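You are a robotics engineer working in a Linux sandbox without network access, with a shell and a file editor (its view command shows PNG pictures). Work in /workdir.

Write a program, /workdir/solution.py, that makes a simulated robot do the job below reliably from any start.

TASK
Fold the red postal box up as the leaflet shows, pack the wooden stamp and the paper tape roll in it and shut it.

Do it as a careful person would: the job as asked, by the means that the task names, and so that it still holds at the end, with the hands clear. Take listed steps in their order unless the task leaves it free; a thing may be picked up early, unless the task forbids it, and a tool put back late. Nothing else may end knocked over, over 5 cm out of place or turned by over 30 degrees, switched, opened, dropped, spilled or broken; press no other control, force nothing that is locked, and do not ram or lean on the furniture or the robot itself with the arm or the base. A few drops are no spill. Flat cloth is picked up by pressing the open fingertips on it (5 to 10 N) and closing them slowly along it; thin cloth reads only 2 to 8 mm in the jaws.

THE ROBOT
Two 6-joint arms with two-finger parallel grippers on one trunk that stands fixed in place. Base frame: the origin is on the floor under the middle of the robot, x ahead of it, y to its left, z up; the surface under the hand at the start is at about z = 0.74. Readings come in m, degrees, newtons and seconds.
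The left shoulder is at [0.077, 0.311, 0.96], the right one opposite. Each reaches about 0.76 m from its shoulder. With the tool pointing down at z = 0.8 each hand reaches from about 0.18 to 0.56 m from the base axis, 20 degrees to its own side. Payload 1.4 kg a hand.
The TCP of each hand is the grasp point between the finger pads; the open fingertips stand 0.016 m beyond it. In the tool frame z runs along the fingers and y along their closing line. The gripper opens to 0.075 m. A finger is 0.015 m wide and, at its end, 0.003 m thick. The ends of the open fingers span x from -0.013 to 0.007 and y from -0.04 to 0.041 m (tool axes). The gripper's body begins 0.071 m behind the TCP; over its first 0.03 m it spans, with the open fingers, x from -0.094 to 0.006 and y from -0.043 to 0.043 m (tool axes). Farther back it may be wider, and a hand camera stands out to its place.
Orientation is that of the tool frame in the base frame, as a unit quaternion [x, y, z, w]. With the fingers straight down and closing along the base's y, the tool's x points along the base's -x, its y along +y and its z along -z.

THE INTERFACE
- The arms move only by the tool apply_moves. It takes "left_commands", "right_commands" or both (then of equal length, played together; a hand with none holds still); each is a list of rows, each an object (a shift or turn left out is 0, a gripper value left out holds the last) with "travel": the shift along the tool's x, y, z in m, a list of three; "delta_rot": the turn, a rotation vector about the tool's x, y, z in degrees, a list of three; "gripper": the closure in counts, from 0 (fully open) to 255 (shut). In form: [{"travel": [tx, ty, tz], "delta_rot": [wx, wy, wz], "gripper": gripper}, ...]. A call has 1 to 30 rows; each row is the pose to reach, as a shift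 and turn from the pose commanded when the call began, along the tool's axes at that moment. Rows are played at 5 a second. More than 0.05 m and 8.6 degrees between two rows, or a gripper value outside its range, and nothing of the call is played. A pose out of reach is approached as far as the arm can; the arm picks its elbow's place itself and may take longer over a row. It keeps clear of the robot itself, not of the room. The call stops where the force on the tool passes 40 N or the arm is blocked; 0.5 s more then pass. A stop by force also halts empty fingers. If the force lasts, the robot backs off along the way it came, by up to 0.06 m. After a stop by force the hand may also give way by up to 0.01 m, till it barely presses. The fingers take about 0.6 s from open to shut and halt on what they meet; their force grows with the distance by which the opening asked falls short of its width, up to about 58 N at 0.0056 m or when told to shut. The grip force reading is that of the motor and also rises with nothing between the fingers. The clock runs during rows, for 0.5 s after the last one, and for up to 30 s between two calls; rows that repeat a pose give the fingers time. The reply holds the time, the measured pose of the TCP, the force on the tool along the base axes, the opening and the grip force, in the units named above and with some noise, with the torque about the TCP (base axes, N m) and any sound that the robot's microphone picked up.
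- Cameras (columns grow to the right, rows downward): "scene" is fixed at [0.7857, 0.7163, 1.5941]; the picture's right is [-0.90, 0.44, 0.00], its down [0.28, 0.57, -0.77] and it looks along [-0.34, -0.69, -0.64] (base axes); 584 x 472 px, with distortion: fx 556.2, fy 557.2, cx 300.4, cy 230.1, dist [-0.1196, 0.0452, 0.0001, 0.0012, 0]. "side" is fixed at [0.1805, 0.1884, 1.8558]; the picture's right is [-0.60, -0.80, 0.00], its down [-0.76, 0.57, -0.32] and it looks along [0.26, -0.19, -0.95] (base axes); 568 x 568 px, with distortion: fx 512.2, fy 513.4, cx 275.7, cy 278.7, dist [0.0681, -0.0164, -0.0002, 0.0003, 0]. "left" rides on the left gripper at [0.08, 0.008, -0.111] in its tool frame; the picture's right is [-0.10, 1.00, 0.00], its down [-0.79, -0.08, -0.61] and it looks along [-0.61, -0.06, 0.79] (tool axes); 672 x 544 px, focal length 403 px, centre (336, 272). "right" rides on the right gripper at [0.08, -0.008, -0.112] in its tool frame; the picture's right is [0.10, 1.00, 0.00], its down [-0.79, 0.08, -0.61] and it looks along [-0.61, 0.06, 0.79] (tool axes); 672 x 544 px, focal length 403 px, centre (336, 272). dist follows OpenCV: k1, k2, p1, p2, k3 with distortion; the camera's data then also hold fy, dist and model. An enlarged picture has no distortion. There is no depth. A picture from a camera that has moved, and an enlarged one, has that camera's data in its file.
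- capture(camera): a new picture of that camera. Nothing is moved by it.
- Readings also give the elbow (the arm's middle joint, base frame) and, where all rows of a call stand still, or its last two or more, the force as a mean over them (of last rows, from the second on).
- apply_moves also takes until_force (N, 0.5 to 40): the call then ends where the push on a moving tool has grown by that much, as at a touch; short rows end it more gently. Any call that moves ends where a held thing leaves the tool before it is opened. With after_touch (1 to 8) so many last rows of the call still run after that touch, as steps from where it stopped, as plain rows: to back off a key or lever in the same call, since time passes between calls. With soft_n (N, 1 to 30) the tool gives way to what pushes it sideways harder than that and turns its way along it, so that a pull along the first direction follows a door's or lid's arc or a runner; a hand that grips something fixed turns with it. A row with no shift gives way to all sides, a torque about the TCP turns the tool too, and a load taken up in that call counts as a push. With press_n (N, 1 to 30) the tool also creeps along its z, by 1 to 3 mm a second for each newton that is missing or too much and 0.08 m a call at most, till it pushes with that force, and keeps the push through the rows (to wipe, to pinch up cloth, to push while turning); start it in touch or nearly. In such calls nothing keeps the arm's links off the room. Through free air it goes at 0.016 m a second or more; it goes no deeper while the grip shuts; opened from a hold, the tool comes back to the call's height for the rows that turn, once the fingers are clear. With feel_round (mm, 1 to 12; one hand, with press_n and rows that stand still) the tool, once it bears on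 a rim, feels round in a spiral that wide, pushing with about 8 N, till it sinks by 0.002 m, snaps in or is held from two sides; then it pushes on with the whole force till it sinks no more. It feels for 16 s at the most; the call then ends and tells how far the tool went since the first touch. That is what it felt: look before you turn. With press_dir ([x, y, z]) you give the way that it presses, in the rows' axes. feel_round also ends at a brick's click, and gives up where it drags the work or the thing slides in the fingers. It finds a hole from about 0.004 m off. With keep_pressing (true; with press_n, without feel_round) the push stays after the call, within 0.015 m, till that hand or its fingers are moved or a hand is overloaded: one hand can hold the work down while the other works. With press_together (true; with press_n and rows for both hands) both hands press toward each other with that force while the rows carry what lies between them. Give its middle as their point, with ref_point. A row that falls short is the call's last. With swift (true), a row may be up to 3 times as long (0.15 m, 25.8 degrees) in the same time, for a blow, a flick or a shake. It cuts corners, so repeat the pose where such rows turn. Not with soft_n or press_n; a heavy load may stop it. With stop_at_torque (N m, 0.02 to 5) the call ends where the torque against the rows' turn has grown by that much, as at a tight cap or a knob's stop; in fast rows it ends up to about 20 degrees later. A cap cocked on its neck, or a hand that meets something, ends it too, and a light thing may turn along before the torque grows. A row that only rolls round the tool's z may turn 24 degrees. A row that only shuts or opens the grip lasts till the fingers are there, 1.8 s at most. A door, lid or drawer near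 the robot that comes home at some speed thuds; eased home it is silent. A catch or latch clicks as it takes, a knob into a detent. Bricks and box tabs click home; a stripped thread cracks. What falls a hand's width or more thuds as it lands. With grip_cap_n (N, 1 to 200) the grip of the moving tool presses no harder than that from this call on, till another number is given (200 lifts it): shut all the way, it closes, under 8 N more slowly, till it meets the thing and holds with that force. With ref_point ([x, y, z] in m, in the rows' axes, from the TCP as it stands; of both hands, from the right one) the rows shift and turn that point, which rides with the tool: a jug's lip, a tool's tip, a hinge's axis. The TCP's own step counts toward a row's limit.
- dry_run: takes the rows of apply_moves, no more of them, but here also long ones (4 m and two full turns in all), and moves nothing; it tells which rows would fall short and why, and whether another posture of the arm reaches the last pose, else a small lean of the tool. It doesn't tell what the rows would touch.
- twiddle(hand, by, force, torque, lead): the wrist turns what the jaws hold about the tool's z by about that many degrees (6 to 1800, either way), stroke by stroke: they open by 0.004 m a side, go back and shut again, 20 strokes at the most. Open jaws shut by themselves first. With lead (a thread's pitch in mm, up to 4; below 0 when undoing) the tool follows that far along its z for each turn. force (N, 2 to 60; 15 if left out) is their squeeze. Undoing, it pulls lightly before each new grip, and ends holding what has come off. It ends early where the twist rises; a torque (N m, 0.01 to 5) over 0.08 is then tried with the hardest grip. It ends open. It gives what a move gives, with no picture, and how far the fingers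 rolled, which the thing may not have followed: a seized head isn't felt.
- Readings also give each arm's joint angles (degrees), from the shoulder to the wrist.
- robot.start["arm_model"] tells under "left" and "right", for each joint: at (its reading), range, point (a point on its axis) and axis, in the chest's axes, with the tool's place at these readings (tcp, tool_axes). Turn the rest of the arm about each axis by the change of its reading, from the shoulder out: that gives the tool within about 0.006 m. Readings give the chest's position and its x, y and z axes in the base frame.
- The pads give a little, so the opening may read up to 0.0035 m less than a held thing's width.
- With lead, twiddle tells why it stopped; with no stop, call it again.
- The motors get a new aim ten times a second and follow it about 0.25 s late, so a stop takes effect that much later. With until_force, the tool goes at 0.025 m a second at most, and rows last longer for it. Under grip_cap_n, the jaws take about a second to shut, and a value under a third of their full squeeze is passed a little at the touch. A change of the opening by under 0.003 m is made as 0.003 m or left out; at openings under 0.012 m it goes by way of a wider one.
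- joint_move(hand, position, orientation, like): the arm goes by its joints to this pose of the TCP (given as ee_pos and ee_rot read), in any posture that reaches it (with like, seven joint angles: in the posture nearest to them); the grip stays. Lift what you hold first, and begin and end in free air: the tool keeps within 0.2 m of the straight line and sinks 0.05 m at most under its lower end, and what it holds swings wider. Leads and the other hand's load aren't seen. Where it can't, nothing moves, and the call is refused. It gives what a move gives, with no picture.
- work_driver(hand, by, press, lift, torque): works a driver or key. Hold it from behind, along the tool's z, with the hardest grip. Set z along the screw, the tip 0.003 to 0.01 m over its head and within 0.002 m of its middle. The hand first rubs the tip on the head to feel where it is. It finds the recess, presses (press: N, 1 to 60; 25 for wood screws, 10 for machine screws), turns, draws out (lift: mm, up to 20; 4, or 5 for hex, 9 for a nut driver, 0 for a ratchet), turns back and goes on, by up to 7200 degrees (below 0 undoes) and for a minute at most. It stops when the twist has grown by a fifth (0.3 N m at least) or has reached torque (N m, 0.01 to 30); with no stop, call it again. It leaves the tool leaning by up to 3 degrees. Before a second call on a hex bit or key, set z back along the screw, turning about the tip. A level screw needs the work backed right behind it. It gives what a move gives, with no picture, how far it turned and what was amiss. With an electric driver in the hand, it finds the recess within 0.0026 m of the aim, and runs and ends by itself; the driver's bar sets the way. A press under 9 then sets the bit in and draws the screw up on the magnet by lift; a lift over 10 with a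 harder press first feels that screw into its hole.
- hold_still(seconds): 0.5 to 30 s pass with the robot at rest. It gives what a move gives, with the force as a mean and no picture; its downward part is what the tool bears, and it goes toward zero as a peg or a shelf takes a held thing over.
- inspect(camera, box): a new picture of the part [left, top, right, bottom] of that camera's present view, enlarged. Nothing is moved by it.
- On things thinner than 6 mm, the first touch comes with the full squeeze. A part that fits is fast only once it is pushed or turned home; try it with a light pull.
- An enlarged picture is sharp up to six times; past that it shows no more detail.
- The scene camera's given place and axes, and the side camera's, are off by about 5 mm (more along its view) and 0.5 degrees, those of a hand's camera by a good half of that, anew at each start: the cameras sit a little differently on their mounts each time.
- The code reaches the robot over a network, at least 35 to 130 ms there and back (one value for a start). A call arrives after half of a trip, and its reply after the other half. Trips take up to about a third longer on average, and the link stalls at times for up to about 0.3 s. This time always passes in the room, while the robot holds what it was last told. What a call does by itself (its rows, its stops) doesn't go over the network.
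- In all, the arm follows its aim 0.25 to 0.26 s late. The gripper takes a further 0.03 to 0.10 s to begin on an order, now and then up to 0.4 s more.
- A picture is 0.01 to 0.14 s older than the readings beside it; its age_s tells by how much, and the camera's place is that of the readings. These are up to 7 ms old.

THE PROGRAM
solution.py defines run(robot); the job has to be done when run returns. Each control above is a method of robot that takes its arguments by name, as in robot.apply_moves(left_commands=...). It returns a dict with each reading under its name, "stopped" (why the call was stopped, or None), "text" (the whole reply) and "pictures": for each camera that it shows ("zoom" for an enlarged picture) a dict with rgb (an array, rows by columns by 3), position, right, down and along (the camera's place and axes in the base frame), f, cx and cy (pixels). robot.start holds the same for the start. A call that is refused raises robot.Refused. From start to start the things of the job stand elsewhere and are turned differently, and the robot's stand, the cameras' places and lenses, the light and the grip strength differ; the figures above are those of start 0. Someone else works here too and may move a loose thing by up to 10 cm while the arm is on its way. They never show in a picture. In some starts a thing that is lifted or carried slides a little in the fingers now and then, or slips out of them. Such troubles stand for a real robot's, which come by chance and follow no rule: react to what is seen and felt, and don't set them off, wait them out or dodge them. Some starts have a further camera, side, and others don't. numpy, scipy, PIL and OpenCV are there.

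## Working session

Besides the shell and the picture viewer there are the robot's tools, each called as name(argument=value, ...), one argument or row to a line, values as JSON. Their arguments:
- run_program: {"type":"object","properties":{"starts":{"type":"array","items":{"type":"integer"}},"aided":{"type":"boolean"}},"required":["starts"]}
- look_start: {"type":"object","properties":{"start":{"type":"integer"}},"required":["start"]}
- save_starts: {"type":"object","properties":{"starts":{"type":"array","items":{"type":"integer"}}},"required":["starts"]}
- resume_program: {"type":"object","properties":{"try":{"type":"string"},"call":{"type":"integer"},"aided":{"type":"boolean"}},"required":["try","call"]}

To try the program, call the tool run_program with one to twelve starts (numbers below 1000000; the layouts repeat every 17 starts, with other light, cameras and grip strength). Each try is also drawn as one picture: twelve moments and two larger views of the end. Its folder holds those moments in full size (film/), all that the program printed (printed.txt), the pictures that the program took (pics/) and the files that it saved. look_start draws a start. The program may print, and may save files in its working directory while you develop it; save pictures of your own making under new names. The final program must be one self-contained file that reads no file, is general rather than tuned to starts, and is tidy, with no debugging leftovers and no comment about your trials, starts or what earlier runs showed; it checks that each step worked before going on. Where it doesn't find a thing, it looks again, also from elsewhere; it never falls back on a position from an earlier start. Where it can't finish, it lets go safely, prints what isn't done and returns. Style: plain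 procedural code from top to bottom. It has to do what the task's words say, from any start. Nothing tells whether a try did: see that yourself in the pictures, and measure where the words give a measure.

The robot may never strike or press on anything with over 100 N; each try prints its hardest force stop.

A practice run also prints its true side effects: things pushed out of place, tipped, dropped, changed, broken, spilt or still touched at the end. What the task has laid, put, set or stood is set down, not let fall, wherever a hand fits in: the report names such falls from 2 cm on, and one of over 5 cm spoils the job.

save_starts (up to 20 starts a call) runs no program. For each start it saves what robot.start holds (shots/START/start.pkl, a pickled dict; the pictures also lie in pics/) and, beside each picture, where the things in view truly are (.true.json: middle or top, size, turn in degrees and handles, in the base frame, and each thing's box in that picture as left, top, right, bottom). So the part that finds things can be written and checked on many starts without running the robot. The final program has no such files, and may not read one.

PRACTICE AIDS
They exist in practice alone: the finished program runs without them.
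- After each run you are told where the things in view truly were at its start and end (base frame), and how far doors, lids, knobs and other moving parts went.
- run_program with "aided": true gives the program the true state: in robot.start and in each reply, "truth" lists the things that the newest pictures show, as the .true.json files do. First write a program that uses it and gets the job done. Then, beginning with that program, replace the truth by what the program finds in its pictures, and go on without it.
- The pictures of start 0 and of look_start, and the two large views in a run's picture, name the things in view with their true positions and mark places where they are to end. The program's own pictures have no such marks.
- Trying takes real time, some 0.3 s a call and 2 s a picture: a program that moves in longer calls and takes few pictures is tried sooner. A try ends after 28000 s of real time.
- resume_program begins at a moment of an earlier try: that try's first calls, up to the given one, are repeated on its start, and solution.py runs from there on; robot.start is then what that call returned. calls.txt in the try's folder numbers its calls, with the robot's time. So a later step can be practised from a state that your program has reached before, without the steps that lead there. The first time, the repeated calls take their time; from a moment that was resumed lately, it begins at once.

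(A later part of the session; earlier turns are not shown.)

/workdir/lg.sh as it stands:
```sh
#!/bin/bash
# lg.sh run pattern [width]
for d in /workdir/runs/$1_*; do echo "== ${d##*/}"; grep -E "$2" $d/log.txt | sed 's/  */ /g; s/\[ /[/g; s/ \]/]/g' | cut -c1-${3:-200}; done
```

run_program(
  starts=[16,29,21,31,26,18],
  aided=true,
)

```text
start 16: the program ran to its end; ended at 562 s after 286 calls; force stops 0; side effects: none; picture: runs/053_start16/film.png
truly, at the start (base frame, m): red postal box middle [0.377, -0.122, 0.741], turned -127.0 degrees; wooden stamp middle [0.347, 0.123, 0.749], turned 2.0 degrees; red postal box inside top [0.379, -0.123, 0.743], turned -127.0 degrees; paper tape roll middle [0.34, -0.365, 0.749], turned 88.0 degrees; red postal box inner wall middle [0.259, -0.034, 0.741], turned to 0.0 degrees (shut 90.0, open 0.0); red postal box wall top middle [0.28, -0.051, 0.741], turned to -0.0 degrees (shut 90.0, open 0.0); red postal box front wall middle [0.302, -0.067, 0.741], turned to -0.0 degrees (shut 90.0, open 0.0); red postal box left front ear middle [0.364, 0.019, 0.741], turned to -0.0 degrees (shut 90.0, open 0.0); red postal box right back ear middle [0.389, -0.262, 0.741], turned to 0.0 degrees (shut 90.0, open 0.0); red postal box right side middle [0.314, -0.207, 0.741], turned to -0.0 degrees (shut 90.0, open 0.0); red postal box right front ear middle [0.238, -0.151, 0.741], turned to -0.0 degrees (shut 90.0, open 0.0); red postal box left side middle [0.44, -0.037, 0.741], turned to -0.0 degrees (shut 90.0, open 0.0); red postal box right lid wing middle [0.469, -0.308, 0.741], turned to 0.0 degrees (shut 90.0, open 0.0); red postal box back wall middle [0.452, -0.178, 0.741], turned to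 -0.0 degrees (shut 90.0, open 0.0); red postal box lid middle [0.523, -0.23, 0.741], turned to 0.0 degrees (shut 90.0, open 0.0); red postal box left back ear middle [0.514, -0.093, 0.741], turned to 0.0 degrees (shut 90.0, open 0.0)
truly, at the end (base frame, m): red postal box middle [0.335, 0.008, 0.741], turned -89.0 degrees; wooden stamp middle [0.363, 0.229, 0.749], turned -13.0 degrees; red postal box inside top [0.336, 0.008, 0.743], turned -89.0 degrees; paper tape roll middle [0.34, -0.365, 0.749], turned 88.0 degrees; red postal box left side middle [0.333, 0.089, 0.766], turned to 89.2 degrees (shut 90.0, open 0.0); red postal box right side middle [0.336, -0.074, 0.766], turned to 89.2 degrees (shut 90.0, open 0.0); red postal box left front ear middle [0.268, 0.059, 0.766], turned to 89.6 degrees (shut 90.0, open 0.0); red postal box left back ear middle [0.401, 0.064, 0.766], turned to 85.8 degrees (shut 90.0, open 0.0); red postal box right back ear middle [0.404, -0.046, 0.766], turned to 85.5 degrees (shut 90.0, open 0.0); red postal box right front ear middle [0.27, -0.046, 0.766], turned to 89.6 degrees (shut 90.0, open 0.0); red postal box right lid wing middle [0.51, -0.084, 0.79], turned to 0.3 degrees (shut 90.0, open 0.0); red postal box left lid wing middle [0.506, 0.106, 0.791], turned to 1.4 degrees (shut 90.0, open 0.0); red postal box wall top middle [0.269, 0.006, 0.79], turned to 89.9 degrees (shut 90.0, open 0.0); red postal box inner wall middle [0.272, 0.006, 0.766], turned to 89.3 degrees (shut 90.0, open 0.0); red postal box front wall middle [0.265, 0.006, 0.766], turned to 89.4 degrees (shut 90.0, open 0.0); red postal box back wall middle [0.426, 0.009, 0.752], turned to 25.3 degrees (shut 90.0, open 0.0)
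truly, parts that move: red postal box inner wall turns from 90 (shut) to 0 (open) degrees: 0 at the start, 0 to 107.6 on the way, 89.3 at the end; red postal box wall top turns from 90 (shut) to 0 (open) degrees: -0 at the start, -0 to 98.4 on the way, 89.9 at the end; red postal box front wall turns from 90 (shut) to 0 (open) degrees: -0 at the start, -0.1 to 90.6 on the way, 89.4 at the end; red postal box left front ear turns from 90 (shut) to 0 (open) degrees: -0 at the start, -27.9 to 154.1 on the way, 89.6 at the end; red postal box right back ear turns from 90 (shut) to 0 (open) degrees: 0 at the start, -25.5 to 152.9 on the way, 85.5 at the end; red postal box right side turns from 90 (shut) to 0 (open) degrees: -0 at the start, -0.2 to 145.3 on the way, 89.2 at the end; red postal box right front ear turns from 90 (shut) to 0 (open) degrees: -0 at the start, -25.5 to 152.9 on the way, 89.6 at the end; red postal box left side turns from 90 (shut) to 0 (open) degrees: -0 at the start, -0.2 to 146.6 on the way, 89.2 at the end

start 29: the program ran to its end; ended at 560 s after 287 calls; force stops 0; side effects: none; picture: runs/053_start29/film.png
truly, at the start (base frame, m): red postal box middle [0.376, -0.19, 0.741], turned -80.0 degrees; wooden stamp middle [0.394, 0.104, 0.749], turned -7.0 degrees; red postal box inside top [0.378, -0.19, 0.743], turned -80.0 degrees; paper tape roll middle [0.38, -0.372, 0.749], turned 86.0 degrees; red postal box right front ear middle [0.302, -0.311, 0.741], turned to -0.0 degrees (shut 90.0, open 0.0); red postal box wall top middle [0.257, -0.212, 0.741], turned to -0.0 degrees (shut 90.0, open 0.0); red postal box front wall middle [0.284, -0.207, 0.741], turned to -0.0 degrees (shut 90.0, open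 0.0); red postal box inner wall middle [0.231, -0.217, 0.741], turned to 0.0 degrees (shut 90.0, open 0.0); red postal box right side middle [0.395, -0.294, 0.741], turned to -0.0 degrees (shut 90.0, open 0.0); red postal box left front ear middle [0.264, -0.104, 0.741], turned to -0.0 degrees (shut 90.0, open 0.0); red postal box right back ear middle [0.486, -0.277, 0.741], turned to 0.0 degrees (shut 90.0, open 0.0); red postal box left side middle [0.357, -0.086, 0.741], turned to -0.0 degrees (shut 90.0, open 0.0); red postal box back wall middle [0.468, -0.173, 0.741], turned to -0.0 degrees (shut 90.0, open 0.0); red postal box left back ear middle [0.448, -0.07, 0.741], turned to 0.0 degrees (shut 90.0, open 0.0); red postal box right lid wing middle [0.574, -0.25, 0.741], turned to 0.0 degrees (shut 90.0, open 0.0); red postal box lid middle [0.554, -0.158, 0.741], turned to 0.0 degrees (shut 90.0, open 0.0)
truly, at the end (base frame, m): red postal box middle [0.338, -0.007, 0.741], turned -91.0 degrees; wooden stamp middle [0.381, 0.215, 0.749], turned -15.0 degrees; red postal box inside top [0.339, -0.007, 0.743], turned -91.0 degrees; paper tape roll middle [0.371, -0.399, 0.749], turned 80.0 degrees; red postal box right side middle [0.337, -0.088, 0.766], turned to 89.2 degrees (shut 90.0, open 0.0); red postal box left side middle [0.338, 0.075, 0.766], turned to 89.2 degrees (shut 90.0, open 0.0); red postal box right back ear middle [0.404, -0.062, 0.766], turned to 86.9 degrees (shut 90.0, open 0.0); red postal box right front ear middle [0.271, -0.059, 0.766], turned to 89.6 degrees (shut 90.0, open 0.0); red postal box left back ear middle [0.405, 0.048, 0.766], turned to 86.6 degrees (shut 90.0, open 0.0); red postal box left front ear middle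 [0.272, 0.047, 0.766], turned to 89.6 degrees (shut 90.0, open 0.0); red postal box left lid wing middle [0.512, 0.087, 0.791], turned to 1.4 degrees (shut 90.0, open 0.0); red postal box right lid wing middle [0.51, -0.103, 0.791], turned to 0.1 degrees (shut 90.0, open 0.0); red postal box wall top middle [0.272, -0.006, 0.79], turned to 89.6 degrees (shut 90.0, open 0.0); red postal box inner wall middle [0.275, -0.006, 0.766], turned to 89.6 degrees (shut 90.0, open 0.0); red postal box front wall middle [0.268, -0.006, 0.766], turned to 89.4 degrees (shut 90.0, open 0.0); red postal box back wall middle [0.429, -0.007, 0.752], turned to 25.5 degrees (shut 90.0, open 0.0)
truly, parts that move: red postal box right front ear turns from 90 (shut) to 0 (open) degrees: -0 at the start, -28.2 to 152.4 on the way, 89.6 at the end; red postal box wall top turns from 90 (shut) to 0 (open) degrees: -0 at the start, -0 to 98.3 on the way, 89.6 at the end; red postal box front wall turns from 90 (shut) to 0 (open) degrees: -0 at the start, -0 to 90.6 on the way, 89.4 at the end; red postal box inner wall turns from 90 (shut) to 0 (open) degrees: 0 at the start, 0 to 110.7 on the way, 89.6 at the end; red postal box right side turns from 90 (shut) to 0 (open) degrees: -0 at the start, -0.1 to 146.8 on the way, 89.2 at the end; red postal box left front ear turns from 90 (shut) to 0 (open) degrees: -0 at the start, -26.7 to 149.8 on the way, 89.6 at the end; red postal box right back ear turns from 90 (shut) to 0 (open) degrees: 0 at the start, -28.2 to 155.7 on the way, 86.9 at the end; red postal box left side turns from 90 (shut) to 0 (open) degrees: -0 at the start, -0.1 to 145.7 on the way, 89.2 at the end

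start 21: the program ran to its end; ended at 547 s after 274 calls; force stops 0; side effects: none; picture: runs/053_start21/film.png
truly, at the start (base frame, m): red postal box middle [0.45, -0.014, 0.741], turned -72.0 degrees; wooden stamp middle [0.509, 0.265, 0.749], turned 17.0 degrees; red postal box inside top [0.452, -0.014, 0.743], turned -72.0 degrees; paper tape roll middle [0.497, -0.227, 0.749], turned 88.0 degrees; red postal box right front ear middle [0.393, -0.144, 0.741], turned to -0.0 degrees (shut 90.0, open 0.0); red postal box right side middle [0.483, -0.115, 0.741], turned to -0.0 degrees (shut 90.0, open 0.0); red postal box wall top middle [0.336, -0.053, 0.741], turned to -0.0 degrees (shut 90.0, open 0.0); red postal box front wall middle [0.361, -0.044, 0.741], turned to -0.0 degrees (shut 90.0, open 0.0); red postal box inner wall middle [0.31, -0.061, 0.741], turned to -0.0 degrees (shut 90.0, open 0.0); red postal box left front ear middle [0.326, 0.056, 0.741], turned to -0.0 degrees (shut 90.0, open 0.0); red postal box left side middle [0.416, 0.086, 0.741], turned to -0.0 degrees (shut 90.0, open 0.0); red postal box right back ear middle [0.571, -0.085, 0.741], turned to 0.0 degrees (shut 90.0, open 0.0); red postal box back wall middle [0.538, 0.015, 0.741], turned to -0.0 degrees (shut 90.0, open 0.0); red postal box left back ear middle [0.504, 0.115, 0.741], turned to 0.0 degrees (shut 90.0, open 0.0); red postal box right lid wing middle [0.655, -0.046, 0.741], turned to 0.0 degrees (shut 90.0, open 0.0); red postal box lid middle [0.622, 0.043, 0.741], turned to -0.0 degrees (shut 90.0, open 0.0)
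truly, at the end (base frame, m): red postal box middle [0.341, -0.005, 0.741], turned -91.0 degrees; wooden stamp middle [0.509, 0.265, 0.749], turned 17.0 degrees; red postal box inside top [0.343, -0.005, 0.743], turned -91.0 degrees; paper tape roll middle [0.497, -0.227, 0.749], turned 88.0 degrees; red postal box right side middle [0.339, -0.087, 0.766], turned to 89.1 degrees (shut 90.0, open 0.0); red postal box left side middle [0.343, 0.077, 0.766], turned to 89.1 degrees (shut 90.0, open 0.0); red postal box right back ear middle [0.407, -0.061, 0.766], turned to 86.5 degrees (shut 90.0, open 0.0); red postal box right front ear middle [0.274, -0.056, 0.766], turned to 89.6 degrees (shut 90.0, open 0.0); red postal box left back ear middle [0.411, 0.048, 0.766], turned to 85.5 degrees (shut 90.0, open 0.0); red postal box left front ear middle [0.277, 0.049, 0.766], turned to 89.6 degrees (shut 90.0, open 0.0); red postal box right lid wing middle [0.512, -0.104, 0.791], turned to 0.2 degrees (shut 90.0, open 0.0); red postal box left lid wing middle [0.517, 0.086, 0.791], turned to 1.4 degrees (shut 90.0, open 0.0); red postal box wall top middle [0.275, -0.003, 0.79], turned to 89.1 degrees (shut 90.0, open 0.0); red postal box inner wall middle [0.279, -0.003, 0.766], turned to 90.1 degrees (shut 90.0, open 0.0); red postal box front wall middle [0.272, -0.003, 0.766], turned to 89.4 degrees (shut 90.0, open 0.0); red postal box back wall middle [0.432, -0.007, 0.752], turned to 25.6 degrees (shut 90.0, open 0.0)
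truly, parts that move: red postal box right front ear turns from 90 (shut) to 0 (open) degrees: -0 at the start, -25.4 to 152.9 on the way, 89.6 at the end; red postal box right side turns from 90 (shut) to 0 (open) degrees: -0 at the start, -0.1 to 145.3 on the way, 89.1 at the end; red postal box wall top turns from 90 (shut) to 0 (open) degrees: -0 at the start, -0 to 98.4 on the way, 89.1 at the end; red postal box front wall turns from 90 (shut) to 0 (open) degrees: -0 at the start, -0 to 90.6 on the way, 89.4 at the end; red postal box inner wall turns from 90 (shut) to 0 (open) degrees: -0 at the start, -0 to 108.1 on the way, 90.1 at the end; red postal box left front ear turns from 90 (shut) to 0 (open) degrees: -0 at the start, -23.7 to 152 on the way, 89.6 at the end; red postal box left side turns from 90 (shut) to 0 (open) degrees: -0 at the start, -0.1 to 144.7 on the way, 89.1 at the end; red postal box right back ear turns from 90 (shut) to 0 (open) degrees: 0 at the start, -25.4 to 154.5 on the way, 86.5 at the end

start 31: the program ran to its end; ended at 575 s after 282 calls; force stops 0; side effects: none; picture: runs/053_start31/film.png
truly, at the start (base frame, m): red postal box middle [0.296, 0.003, 0.741], turned -89.0 degrees; wooden stamp middle [0.328, 0.204, 0.749], turned 24.0 degrees; red postal box inside top [0.298, 0.003, 0.743], turned -89.0 degrees; paper tape roll middle [0.352, -0.279, 0.749], turned 60.0 degrees; red postal box right back ear middle [0.39, -0.101, 0.741], turned to 0.0 degrees (shut 90.0, open 0.0); red postal box right side middle [0.297, -0.103, 0.741], turned to -0.0 degrees (shut 90.0, open 0.0); red postal box right lid wing middle [0.481, -0.09, 0.741], turned to 0.0 degrees (shut 90.0, open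 0.0); red postal box right front ear middle [0.203, -0.104, 0.741], turned to -0.0 degrees (shut 90.0, open 0.0); red postal box back wall middle [0.389, 0.004, 0.741], turned to -0.0 degrees (shut 90.0, open 0.0); red postal box lid middle [0.477, 0.005, 0.741], turned to -0.0 degrees (shut 90.0, open 0.0); red postal box front wall middle [0.203, 0.001, 0.741], turned to -0.0 degrees (shut 90.0, open 0.0); red postal box wall top middle [0.175, 0.001, 0.741], turned to -0.0 degrees (shut 90.0, open 0.0); red postal box lid flap middle [0.561, 0.006, 0.741], turned to 0.0 degrees (shut 90.0, open 0.0); red postal box inner wall middle [0.148, 0.001, 0.741], turned to -0.0 degrees (shut 90.0, open 0.0); red postal box left back ear middle [0.387, 0.11, 0.741], turned to 0.0 degrees (shut 90.0, open 0.0); red postal box left side middle [0.294, 0.108, 0.741], turned to -0.0 degrees (shut 90.0, open 0.0)
truly, at the end (base frame, m): red postal box middle [0.344, -0.003, 0.741], turned -91.0 degrees; wooden stamp middle [0.328, 0.204, 0.749], turned 24.0 degrees; red postal box inside top [0.345, -0.003, 0.743], turned -91.0 degrees; paper tape roll middle [0.352, -0.279, 0.749], turned 60.0 degrees; red postal box left side middle [0.345, 0.078, 0.766], turned to 89.1 degrees (shut 90.0, open 0.0); red postal box right side middle [0.342, -0.085, 0.766], turned to 89.1 degrees (shut 90.0, open 0.0); red postal box left back ear middle [0.411, 0.051, 0.766], turned to 86.8 degrees (shut 90.0, open 0.0); red postal box right back ear middle [0.41, -0.059, 0.766], turned to 87.4 degrees (shut 90.0, open 0.0); red postal box left front ear middle [0.278, 0.05, 0.766], turned to 89.6 degrees (shut 90.0, open 0.0); red postal box right front ear middle [0.277, -0.055, 0.766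], turned to 89.6 degrees (shut 90.0, open 0.0); red postal box left lid wing middle [0.518, 0.089, 0.791], turned to 1.4 degrees (shut 90.0, open 0.0); red postal box right lid wing middle [0.515, -0.101, 0.791], turned to 0.3 degrees (shut 90.0, open 0.0); red postal box wall top middle [0.278, -0.003, 0.79], turned to 88.8 degrees (shut 90.0, open 0.0); red postal box inner wall middle [0.281, -0.003, 0.766], turned to 90.3 degrees (shut 90.0, open 0.0); red postal box front wall middle [0.274, -0.002, 0.766], turned to 89.4 degrees (shut 90.0, open 0.0); red postal box back wall middle [0.434, -0.005, 0.752], turned to 25.6 degrees (shut 90.0, open 0.0)
truly, parts that move: red postal box right back ear turns from 90 (shut) to 0 (open) degrees: 0 at the start, -28 to 156.2 on the way, 87.4 at the end; red postal box right side turns from 90 (shut) to 0 (open) degrees: -0 at the start, -0.1 to 146.8 on the way, 89.1 at the end; red postal box right lid wing turns from 90 (shut) to 0 (open) degrees: 0 at the start, 0 to 0.3 on the way, 0.3 at the end; red postal box right front ear turns from 90 (shut) to 0 (open) degrees: -0 at the start, -28 to 154.1 on the way, 89.6 at the end; red postal box back wall turns from 90 (shut) to 0 (open) degrees: -0 at the start, -3.2 to 69 on the way, 25.6 at the end; red postal box lid turns from 90 (shut) to 0 (open) degrees: -0 at the start, -2.6 to 1.2 on the way, -0.4 at the end; red postal box front wall turns from 90 (shut) to 0 (open) degrees: -0 at the start, -0 to 90.6 on the way, 89.4 at the end; red postal box wall top turns from 90 (shut) to 0 (open) degrees: -0 at the start, -0 to 98.3 on the way, 88.8 at the end

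start 26: the program ran to its end; ended at 542 s after 264 calls; force stops 0; side effects: none; picture: runs/053_start26/film.png
truly, at the start (base frame, m): red postal box middle [0.446, -0.043, 0.741], turned -103.0 degrees; wooden stamp middle [0.469, 0.207, 0.749], turned -33.0 degrees; red postal box inside top [0.447, -0.043, 0.743], turned -103.0 degrees; paper tape roll middle [0.451, -0.231, 0.749], turned 103.0 degrees; red postal box left front ear middle [0.378, 0.082, 0.741], turned to -0.0 degrees (shut 90.0, open 0.0); red postal box right front ear middle [0.329, -0.124, 0.741], turned to -0.0 degrees (shut 90.0, open 0.0)
truly, at the end (base frame, m): red postal box middle [0.319, -0.005, 0.741], turned -92.0 degrees; wooden stamp middle [0.469, 0.207, 0.749], turned -33.0 degrees; red postal box inside top [0.321, -0.005, 0.743], turned -92.0 degrees; paper tape roll middle [0.451, -0.231, 0.749], turned 103.0 degrees; red postal box right side middle [0.316, -0.087, 0.766], turned to 89.1 degrees (shut 90.0, open 0.0); red postal box left side middle [0.321, 0.077, 0.766], turned to 89.1 degrees (shut 90.0, open 0.0); red postal box right back ear middle [0.384, -0.062, 0.766], turned to 87.4 degrees (shut 90.0, open 0.0); red postal box right front ear middle [0.251, -0.056, 0.766], turned to 89.6 degrees (shut 90.0, open 0.0); red postal box left back ear middle [0.388, 0.048, 0.766], turned to 86.6 degrees (shut 90.0, open 0.0); red postal box left front ear middle [0.254, 0.05, 0.766], turned to 89.6 degrees (shut 90.0, open 0.0); red postal box right lid wing middle [0.489, -0.105, 0.79], turned to 0.2 degrees (shut 90.0, open 0.0); red postal box left lid wing middle [0.495, 0.085, 0.791], turned to 1.4 degrees (shut 90.0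, open 0.0); red postal box wall top middle [0.253, -0.003, 0.79], turned to 88.9 degrees (shut 90.0, open 0.0); red postal box inner wall middle [0.257, -0.003, 0.766], turned to 90.2 degrees (shut 90.0, open 0.0); red postal box front wall middle [0.249, -0.003, 0.766], turned to 89.4 degrees (shut 90.0, open 0.0); red postal box back wall middle [0.41, -0.007, 0.752], turned to 25.3 degrees (shut 90.0, open 0.0)
truly, parts that move: red postal box left front ear turns from 90 (shut) to 0 (open) degrees: -0 at the start, -31.1 to 153.5 on the way, 89.6 at the end; red postal box right front ear turns from 90 (shut) to 0 (open) degrees: -0 at the start, -30.9 to 154.8 on the way, 89.6 at the end; red postal box right side turns from 90 (shut) to 0 (open) degrees: -0 at the start, -0.2 to 147.4 on the way, 89.1 at the end; red postal box right back ear turns from 90 (shut) to 0 (open) degrees: 0 at the start, -30.9 to 156.3 on the way, 87.4 at the end; red postal box front wall turns from 90 (shut) to 0 (open) degrees: -0 at the start, -0 to 90.6 on the way, 89.4 at the end; red postal box wall top turns from 90 (shut) to 0 (open) degrees: -0 at the start, -0 to 98.3 on the way, 88.9 at the end; red postal box left side turns from 90 (shut) to 0 (open) degrees: -0 at the start, -0.2 to 147.4 on the way, 89.1 at the end; red postal box inner wall turns from 90 (shut) to 0 (open) degrees: 0 at the start, 0 to 109.4 on the way, 90.2 at the end

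start 18: the program ran to its end; ended at 557 s after 284 calls; force stops 1, the hardest at 40 N; side effects: none; picture: runs/053_start18/film.png
truly, at the start (base frame, m): red postal box middle [0.317, -0.007, 0.741], turned -92.0 degrees; wooden stamp middle [0.302, 0.176, 0.749], turned 2.0 degrees; red postal box inside top [0.319, -0.008, 0.743], turned -92.0 degrees; paper tape roll middle [0.316, -0.282, 0.749], turned 126.0 degrees; red postal box left side middle [0.32, 0.098, 0.741], turned to -0.0 degrees (shut 90.0, open 0.0); red postal box left back ear middle [0.413, 0.095, 0.741], turned to 0.0 degrees (shut 90.0, open 0.0); red postal box left front ear middle [0.226, 0.101, 0.741], turned to -0.0 degrees (shut 90.0, open 0.0); red postal box back wall middle [0.411, -0.01, 0.741], turned to -0.0 degrees (shut 90.0, open 0.0); red postal box front wall middle [0.224, -0.005, 0.741], turned to -0.0 degrees (shut 90.0, open 0.0); red postal box wall top middle [0.197, -0.004, 0.741], turned to -0.0 degrees (shut 90.0, open 0.0); red postal box inner wall middle [0.17, -0.003, 0.741], turned to 0.0 degrees (shut 90.0, open 0.0); red postal box left lid wing middle [0.504, 0.082, 0.741], turned to 0.0 degrees (shut 90.0, open 0.0); red postal box right side middle [0.314, -0.113, 0.741], turned to -0.0 degrees (shut 90.0, open 0.0); red postal box lid middle [0.499, -0.013, 0.741], turned to 0.0 degrees (shut 90.0, open 0.0); red postal box right front ear middle [0.22, -0.11, 0.741], turned to -0.0 degrees (shut 90.0, open 0.0); red postal box right back ear middle [0.407, -0.116, 0.741], turned to 0.0 degrees (shut 90.0, open 0.0)
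truly, at the end (base frame, m): red postal box middle [0.339, -0.001, 0.741], turned -87.0 degrees; wooden stamp middle [0.333, 0.223, 0.749], turned -16.0 degrees; red postal box inside top [0.341, -0.001, 0.743], turned -87.0 degrees; paper tape roll middle [0.316, -0.282, 0.749], turned 126.0 degrees; red postal box right side middle [0.343, -0.083, 0.766], turned to 89.1 degrees (shut 90.0, open 0.0); red postal box left side middle [0.335, 0.08, 0.766], turned to 89.1 degrees (shut 90.0, open 0.0); red postal box right front ear middle [0.276, -0.057, 0.766], turned to 89.6 degrees (shut 90.0, open 0.0); red postal box right back ear middle [0.409, -0.053, 0.766], turned to 87.4 degrees (shut 90.0, open 0.0); red postal box left back ear middle [0.403, 0.057, 0.766], turned to 87.3 degrees (shut 90.0, open 0.0); red postal box left front ear middle [0.271, 0.048, 0.766], turned to 89.6 degrees (shut 90.0, open 0.0); red postal box left lid wing middle [0.507, 0.102, 0.792], turned to 1.4 degrees (shut 90.0, open 0.0); red postal box wall top middle [0.273, -0.005, 0.79], turned to 89.2 degrees (shut 90.0, open 0.0); red postal box right lid wing middle [0.516, -0.088, 0.792], turned to 0.1 degrees (shut 90.0, open 0.0); red postal box inner wall middle [0.277, -0.004, 0.766], turned to 90.0 degrees (shut 90.0, open 0.0); red postal box front wall middle [0.27, -0.005, 0.766], turned to 89.4 degrees (shut 90.0, open 0.0); red postal box back wall middle [0.43, 0.003, 0.752], turned to 26.1 degrees (shut 90.0, open 0.0)
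truly, parts that move: red postal box left side turns from 90 (shut) to 0 (open) degrees: -0 at the start, -0.1 to 146 on the way, 89.1 at the end; red postal box left back ear turns from 90 (shut) to 0 (open) degrees: 0 at the start, -27.4 to 156.1 on the way, 87.3 at the end; red postal box left front ear turns from 90 (shut) to 0 (open) degrees: -0 at the start, -27.5 to 153.1 on the way, 89.6 at the end; red postal box back wall turns from 90 (shut) to 0 (open) degrees: -0 at the start, -2.5 to 68.9 on the way, 26.1 at the end; red postal box front wall turns from 90 (shut) to 0 (open) degrees: -0 at the start, -0 to 90.6 on the way, 89.4 at the end; red postal box wall top turns from 90 (shut) to 0 (open) degrees: -0 at the start, -0 to 98.3 on the way, 89.2 at the end; red postal box inner wall turns from 90 (shut) to 0 (open) degrees: 0 at the start, 0 to 106.4 on the way, 90 at the end; red postal box left lid wing turns from 90 (shut) to 0 (open) degrees: 0 at the start, 0 to 3.4 on the way, 1.4 at the end
```

```bash
cd /workdir; ./lg.sh 053 'FAILED|GAVE|STOPPED|MISS|KEY|LOOK (drag|carry|roll)' 130 | grep -v 'left the tool' | head -70; for s in 16; do echo == $s; sed -n '/STEP tip back/,$p' runs/053_start$s/log.txt | sed 's/  */ /g; s/\[ /[/g; s/ \]/]/g' | cut -c1-300 | head -34; done
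```

```text
== 053_start16
[50] LOOK drag t 83.4 279
[131] LOOK carry t 256.6 1268
[191] KEY heard click, click
[202] LOOK roll_over right t 395.5 1508
[213] LOOK carry box=0.336,0.005,2,t0 t 413.2 1565
[285] GAVE UP <lambda>
== 053_start18
[48] LOOK drag box=0.344,0.010,0,t0 t 78.8 238
[63] LOOK drag t 103.3 350
[193] KEY heard click, click
[204] LOOK roll_over right t 402.8 1466
[215] LOOK carry box=0.337,0.005,1,t0 t 420.5 1521
[271] MISS right 0.003944 [-0. 88. 2. 73. 41. 13.]
[272] MISS 0.3268 {'left': array([21., 45., 76., 37., 75., 75.]), 'right': array([5., 118., 2., 88., 42., 20.])}
[273] STOPPED stopped in row 6 (right hand): the force on the tool passed its limit at 40 N (the reading
[274] STOPPED stopped in row 4 (right hand): the arm was blocked (hand on something outside); the comman
[274] FAILED <lambda> stopped in row 4 (right hand): the arm was blocked (hand on something outside); 
[276] MISS 0.01683 {'left': array([19., 37., 69., 52., 75., 74.]), 'right': array([-2., 82., 22., 82., 37., 14.])}
[277] MISS 0.07766 {'left': array([13., 34., 74., 52., 73., 68.]), 'right': array([-7., 72., 31., 83., 38., 5.])}
[283] GAVE UP <lambda>
== 053_start21
[36] LOOK drag box=0.394,-0.005,0,t0 t 59.2 202
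[168] KEY heard click, click
[179] LOOK roll_over right box=0.394,-0.005,1,t0 t 361.6 1389
[190] LOOK carry box=0.345,-0.004,-1,t0 t 379.7 1455
[257] LOOK carry t 515 1816
[273] GAVE UP <lambda>
== 053_start26
[35] LOOK drag box=0.370,-0.004,-1,t0 t 58.4 201
[164] KEY heard click, click
[175] LOOK roll_over right box=0.368,-0.007,-2,t0 t 364.7 1368
[186] LOOK carry box=0.320,-0.003,-1,t0 t 383.1 1402
[263] GAVE UP <lambda>
== 053_start29
[63] LOOK drag t 101.4 365
[191] KEY heard click, click
[202] LOOK roll_over right box=0.386,-0.005,0,t0 t 394.8 1456
[213] LOOK carry t 412 1512
[286] GAVE UP <lambda>
== 053_start31
[36] LOOK drag box=0.383,0.010,-2,t0 t 63.4 191
[51] LOOK drag t 88.1 259
[188] KEY heard click, click
[197] LOOK roll_over right box=0.396,-0.004,0,t0 t 401.7 1464
[208] LOOK carry t 420.1 1507
[281] GAVE UP <lambda>
== 16
[239] STEP tip back
[243] box=0.335,0.006,3,t0 l tip [41.2 81.7 20.4] lag [-0.8 -0.6 -1.4] F [-1.5 -1. -0.2] op 0.0022 r tip [42. -80. 21.7] lag [0. 2.3 -0.1] F [0.4 1.7 0.9] op 0.0022
[244] box=0.322,0.005,2,t69 Rbackear=88 backwall=69 innerwall=89 walltop=90 l tip [19.3 81.3 35.9] lag [4.1 -1. 2.3] F [-3. 0.7 4.] op 0.0022 r tip [22.2 -80. 35.3] lag [7. 2.3 1.7] F [-1.5 -0.8 4.6] op 0.0022
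[247] box=0.334,0.007,2,t0 Rbackear=86 backwall=28
[251] LOOK tip_back t 495.6 1792
[251] STEP flap
[255] box=0.338,0.007,2,t18 backwall=27 l tip [195.3 22.9 21.7] lag [-0.9 0.9 -0.4] F [-2.6 1.2 1.2] op 0.0 r tip [279.4 -53.2 4.8] lag [0.6 -1.5 -1.5] F [-5. -0.4 1.6] op 0.0
[257] box=0.344,0.005,3,t26 Llidwing=3 lidflap=22 l tip [195.1 23.2 1.1] lag [-2.9 1.2 -0.9] F [-5.1 2.3 19.7] op 0.0 r tip [283. -50.6 3.3] lag [4.2 1. -2.9] F [-1.5 -3.6 -2.7] op 0.0
[261] 48/7.9:51 60/8.1:66 84/7.0:97 117/5.3:116 r tip [244.4 -50.7 23.2] lag [-5.8 1. -2.3] F [4.2 -0.5 0.5] op 0.0 box=0.342,0.007,2,t26 lidflap=116 [-0.0011 -0.001]
[262] lidflap=136 r tip [232.6 -45.1 26.] lag [-17.5 6.6 0.5] F [5. -1. -0.2] op 0.0
[265] box=0.334,0.007,2,t0 lidflap=73
[269] LOOK <lambda> t 529.7 1850
[273] box=0.338,0.007,1,t17 Llidwing=1 l tip [194.6 22.2 20.2] lag [-1.6 0.2 -1.9] F [-3.3 0.8 0.9] op 0.0 r tip [278.5 -53.3 6.8] lag [-0.3 -1.7 0.5] F [-3.6 -1.1 1.6] op 0.0
[275] box=0.342,0.007,1,t25 lidflap=78 l tip [193.4 22.1 -1.8] lag [-4.6 0.1 -3.8] F [-5.8 3.4 22.] op 0.0 r tip [272.2 -35.9 18.5] lag [-6.5 15.8 12.3] F [-4.6 -1.9 0.6] op 0.0
[277] 91/3.7:100 131/1.7:131 r tip [240.4 -54. 19.4] lag [-5.6 -2.2 -6.2] F [6.4 1.7 -0.7] op 0.0 box=0.342,0.008,1,t25 lidflap=131 [-0.0002 -0.0005]
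[278] r tip [240.3 -54. 19.2] lag [-5.7 -2.2 -6.4] F [6.2 -0. 0.7] op 0.0
[281] box=0.335,0.008,1,t0 lidflap=75
[285] LOOK <lambda> t 561.5 1923
[285] ABORT <lambda>
[285] GAVE UP <lambda>
```

```bash
cd /workdir; cat v0.py; ls runs/053_start16/*.pkl; ./lg.sh 053 'LOOK (flat|side|ear|tip|back)' 200 | awk '{printf "%s ", $NF} END{print ""}'; python3 v0.py runs/053_start16/look_251.pkl runs/053_start16/look_269.pkl
```

```text
import sys; sys.path.insert(0,'dev')
from ctl import *
ims=[]
for f in sys.argv[1:]:
    L=pickle.load(open(f,'rb'))
    ims.append(np.hstack([L['pics'][h]['rgb'][:340,:,::-1] for h in HANDS]))
cv2.imwrite('pics/a.png',np.vstack(ims))
runs/053_start16/look_050.pkl
runs/053_start16/look_086.pkl
runs/053_start16/look_103.pkl
runs/053_start16/look_120.pkl
runs/053_start16/look_131.pkl
runs/053_start16/look_144.pkl
runs/053_start16/look_157.pkl
runs/053_start16/look_170.pkl
runs/053_start16/look_202.pkl
runs/053_start16/look_213.pkl
runs/053_start16/look_226.pkl
runs/053_start16/look_239.pkl
runs/053_start16/look_251.pkl
runs/053_start16/look_269.pkl
runs/053_start16/look_285.pkl
053_start16 815 1004 1145 1314 1345 1390 1625 1699 1792 053_start18 869 1026 1187 1282 1312 1351 1588 1646 1749 053_start21 643 867 1027 1124 1266 1319 1512 1583 1653 053_start26 585 798 986 1090 1219 1310 1481 1547 1624 053_start29 903 1043 1192 1272 1302 1348 1575 1633 1732 053_start31 762 951 1090 1214 1309 1345 1585 1643 1742 
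```

View /workdir/pics/a.png

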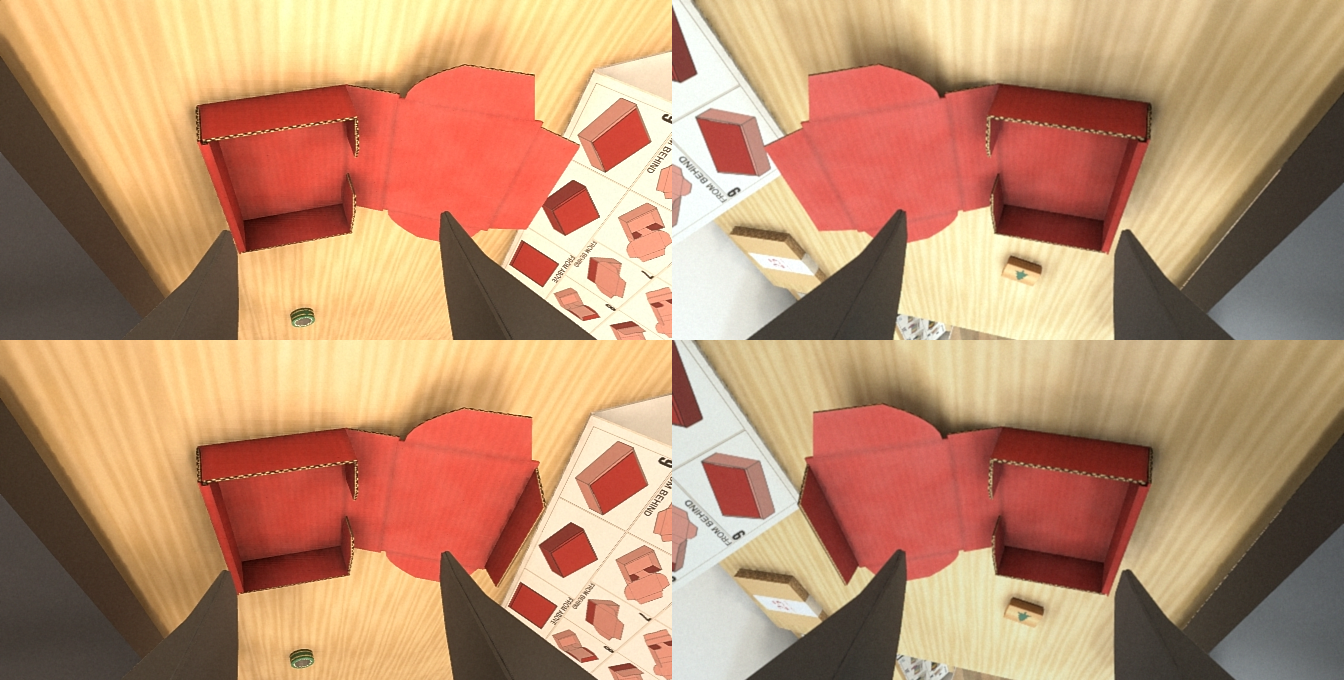

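```bash
cd /workdir; for s in 18 21 26 29 31; do echo == $s; sed -n '/STEP flap/,$p' runs/053_start$s/log.txt | sed 's/  */ /g; s/\[ /[/g; s/ \]/]/g' | cut -c1-230 | head -6 | tail -5; done;  sed -n '/LOOK flat/q;p' runs/053_start18/log.txt | sed 's/  */ /g; s/\[ /[/g; s/ \]/]/g' | cut -c1-200 | tail -14
```

```text
== 18
[257] box=0.341,0.006,1,t18 lid=-0 backwall=27 l tip [193.2 20.9 21.5] lag [-3. -1.1 -0.6] F [-3.3 0.8 1.4] op 0.0 r tip [279.8 -51.3 7.3] lag [1. 0.3 1.1] F [-3.7 -0.5 0.7] op 0.0
[259] box=0.347,-0.002,3,t26 lidflap=28 l tip [193.4 21. -1.5] lag [-4.6 -1. -3.5] F [-5.7 2.5 19.8] op 0.0 r tip [284.7 -48.7 3.8] lag [6. 2.9 -2.5] F [6.3 -1.5 -3.1] op 0.0
[263] 51/7.7:49 63/7.9:65 89/6.5:99 142/3.8:143 r tip [231.5 -46.5 23.1] lag [-15.3 5.9 -2.5] F [6.7 0.2 0.5] op 0.0 box=0.347,-0.001,3,t26 lidflap=143 [-0.0002 -0.0003]
[264] lidflap=156 r tip [209.3 -40.1 19.5] lag [-37.5 12.3 -6.1] F [2.1 -0.5 0.8] op 0.0
[267] box=0.339,-0.001,3,t0 lidflap=88
== 21
[232] box=0.348,-0.005,-1,t17 backwall=27 l tip [193. 20.9 23.1] lag [-3.2 -1.1 1.] F [-3. 0.5 1.4] op 0.0 r tip [280. -52.2 6.1] lag [1.2 -0.6 -0.2] F [-5.4 -0.5 2.4] op 0.0
[234] box=0.351,-0.012,1,t26 lidflap=32 l tip [189.1 22.1 -5.8] lag [-8.9 0.1 -7.8] F [-3.2 0.3 18.9] op 0.0 r tip [281.4 -50.3 2.9] lag [2.6 1.4 -3.4] F [-1.3 -1.1 -2.4] op 0.0
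[238] 54/7.3:53 69/7.2:70 93/6.1:101 132/4.3:134 r tip [235.2 -50.6 22.8] lag [-9.5 1.5 -2.8] F [7. -0. -0.3] op 0.0 box=0.351,-0.011,1,t26 lidflap=134 [-0.0001 -0.0001]
[239] lidflap=148 r tip [224.5 -47.6 22.6] lag [-20.2 4.6 -3.] F [3.9 -0.2 0.] op 0.0
[242] box=0.344,-0.011,1,t0 lidflap=82
== 26
[228] box=0.324,-0.005,-1,t18 l tip [194.3 21.3 22.2] lag [-1.9 -0.7 0.1] F [-2.5 0.1 1.3] op 0.0 r tip [278.6 -51.7 6.2] lag [-0.2 -0.1 -0.1] F [-3.9 -0.5 1.] op 0.0
[230] box=0.328,-0.007,0,t26 lidflap=14 Llidwing=4 backwall=26 l tip [193.5 21.7 2.2] lag [-4.5 -0.3 0.2] F [-5.1 2.6 21.5] op 0.0 r tip [280.3 -51.1 -0.3] lag [1.6 0.5 -6.5] F [2.7 -2.6 -2.5] op 0.0
[238] 35/9.2:18 36/10.2:25 40/10.9:29 43/11.8:32 47/12.0:38 59/11.8:59 99/9.1:101 182/4.1:50 r tip [195.4 -43.2 2.1] lag [-46.3 9. -23.3] F [-0.2 -0.6 -1.7] op 0.0 box=0.324,-0.002,-3,t26 Llidwing=2 lidflap=50 [-0.0026 -0.0022]
[239] r tip [195.5 -42.9 2.5] lag [-46.3 9.3 -22.9] F [1.2 0.4 -1.3] op 0.0
[242] box=0.317,-0.001,-3,t0 lidflap=38
== 29
[255] box=0.344,-0.004,-1,t18 backwall=27 l tip [195.2 22.4 22.7] lag [-1. 0.4 0.5] F [-2.5 0.1 1.1] op 0.0 r tip [277.5 -51.1 7.1] lag [-1.2 0.6 0.9] F [-4.4 -0.5 0.4] op 0.0
[257] box=0.347,-0.008,1,t27 Llidwing=2 lidflap=23 l tip [193.1 21.5 -1.3] lag [-4.9 -0.5 -3.3] F [-2.1 1.9 18.7] op 0.0 r tip [279.4 -49.4 2.1] lag [0.6 2.2 -4.2] F [0. -2.6 -2.6] op 0.0
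[262] 51/7.7:47 65/7.6:63 88/6.7:89 113/5.7:112 137/4.4:133 r tip [231.2 -46.8 25.8] lag [-7.3 5. 0.6] F [2.3 -1.2 -0.3] op 0.0 box=0.345,-0.007,0,t26 lidflap=133 [-0.0006 0.0005]
[263] lidflap=137 r tip [228.9 -46.6 24.9] lag [-9.6 5.2 -0.3] F [4.3 -0.7 -0.4] op 0.0
[266] box=0.338,-0.007,0,t0 lidflap=77
== 31
[250] box=0.349,-0.001,-1,t18 lid=-0 backwall=27 l tip [194. 21.8 21.4] lag [-2.2 -0.2 -0.8] F [-3.5 1.2 0.9] op 0.0 r tip [281.5 -53.2 5.7] lag [2.7 -1.6 -0.6] F [-4.8 -2.1 0.7] op 0.0
[252] box=0.352,-0.005,1,t26 Llidwing=3 lidflap=27 l tip [190.6 21.6 -2.2] lag [-7.4 -0.4 -4.2] F [-3.5 1. 20.1] op 0.0 r tip [282.5 -51.3 2.8] lag [3.7 0.3 -3.4] F [-1. -3.1 0.2] op 0.0
[257] 53/7.2:58 70/6.8:76 94/5.7:100 116/5.1:114 124/4.9:119 r tip [239.1 -49.6 25.4] lag [0.5 2.1 0.2] F [7. 0.1 -1.2] op 0.0 box=0.350,-0.004,0,t26 lidflap=119 [-0.0005 -0.0002]
[258] lidflap=122 r tip [238.1 -49.6 25.] lag [-0.5 2.1 -0.2] F [6.9 -1. -0.6] op 0.0
[261] box=0.343,-0.004,0,t0 lidflap=68
[26] 0 42 l tip [-26.5 183.6 2.] lag [-2.2 1.5 -3.] F [0.4 -0.1 0.3] op 0.0414 18
[29] l tip [4. 232.2 2.2] lag [0.3 0.3 -2.8] F [0.8 -1.7 3.5] op 0.0414
[41] box=0.318,-0.008,-2,t0 l tip [37.8 125.9 0.2] lag [2.8 -4.7 -0.3] F [-2.6 6.3 0.5] op 0.0 r tip [35.7 -126.7 -0.4] lag [0.7 3.9 -0.9] F [-1. -5.1 1.1] op 0.0
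[42] box=0.343,0.008,0,t0 l tip [36. 104.3 5.7] lag [1. -26.3 5.2] F [-2.1 1.1 0.] op 0.0 r tip [34.5 -108.3 6.1] lag [-0.5 22.3 5.6] F [-1.9 -1. 0.8] op 0.0
[48] LOOK drag box=0.344,0.010,0,t0 t 78.8 238
[53] box=0.344,0.011,0,t0 l tip [34.5 127.3 0.] lag [-0.5 -3.3 -0.5] F [-2. 5.2 2.5] op 0.0 r tip [36.8 -124.7 -0.1] lag [1.8 5.9 -0.6] F [-2. -4.1 1.2] op 0.0
[54] box=0.371,0.005,7,t0 l tip [4.1 130.9 1.2] lag [-30.9 0.3 0.7] F [-5.6 4.5 2.9] op 0.0 r tip [36.5 -120.4 0.5] lag [1.5 10.2 0.] F [-2.7 -4.1 0.6] op 0.0
[55] box=0.385,0.007,-1,t0 l tip [40.6 128. 1.] lag [5.6 -2.6 0.5] F [-5.8 6.2 4.1] op 0.0 r tip [34. -124. 0.4] lag [-1. 6.6 -0.1] F [-2.1 -3.5 1.3] op 0.0
[56] box=0.387,0.006,-1,t0 l tip [46.9 126.2 1.4] lag [11.9 -4.4 0.9] F [-3.1 5.7 2.] op 0.0 r tip [33.8 -125.5 0.2] lag [-1.2 5.1 -0.3] F [-2.2 -4. 2.1] op 0.0
[63] LOOK drag t 103.3 350
[80] left friction [0.2 0.74 0.62 0.68 0.46 0.41] 8
[95] right friction [0.12 0.77 0.45 0.54 0.23 0.27] 7
[96] cal rms [0.75 0.92 0.57 0.12 0.11 0.16] max [1.96 2.62 1.16 0.25 0.23 0.37] 23
[96] gauge [-4.1891 -4.445] -1.276
```

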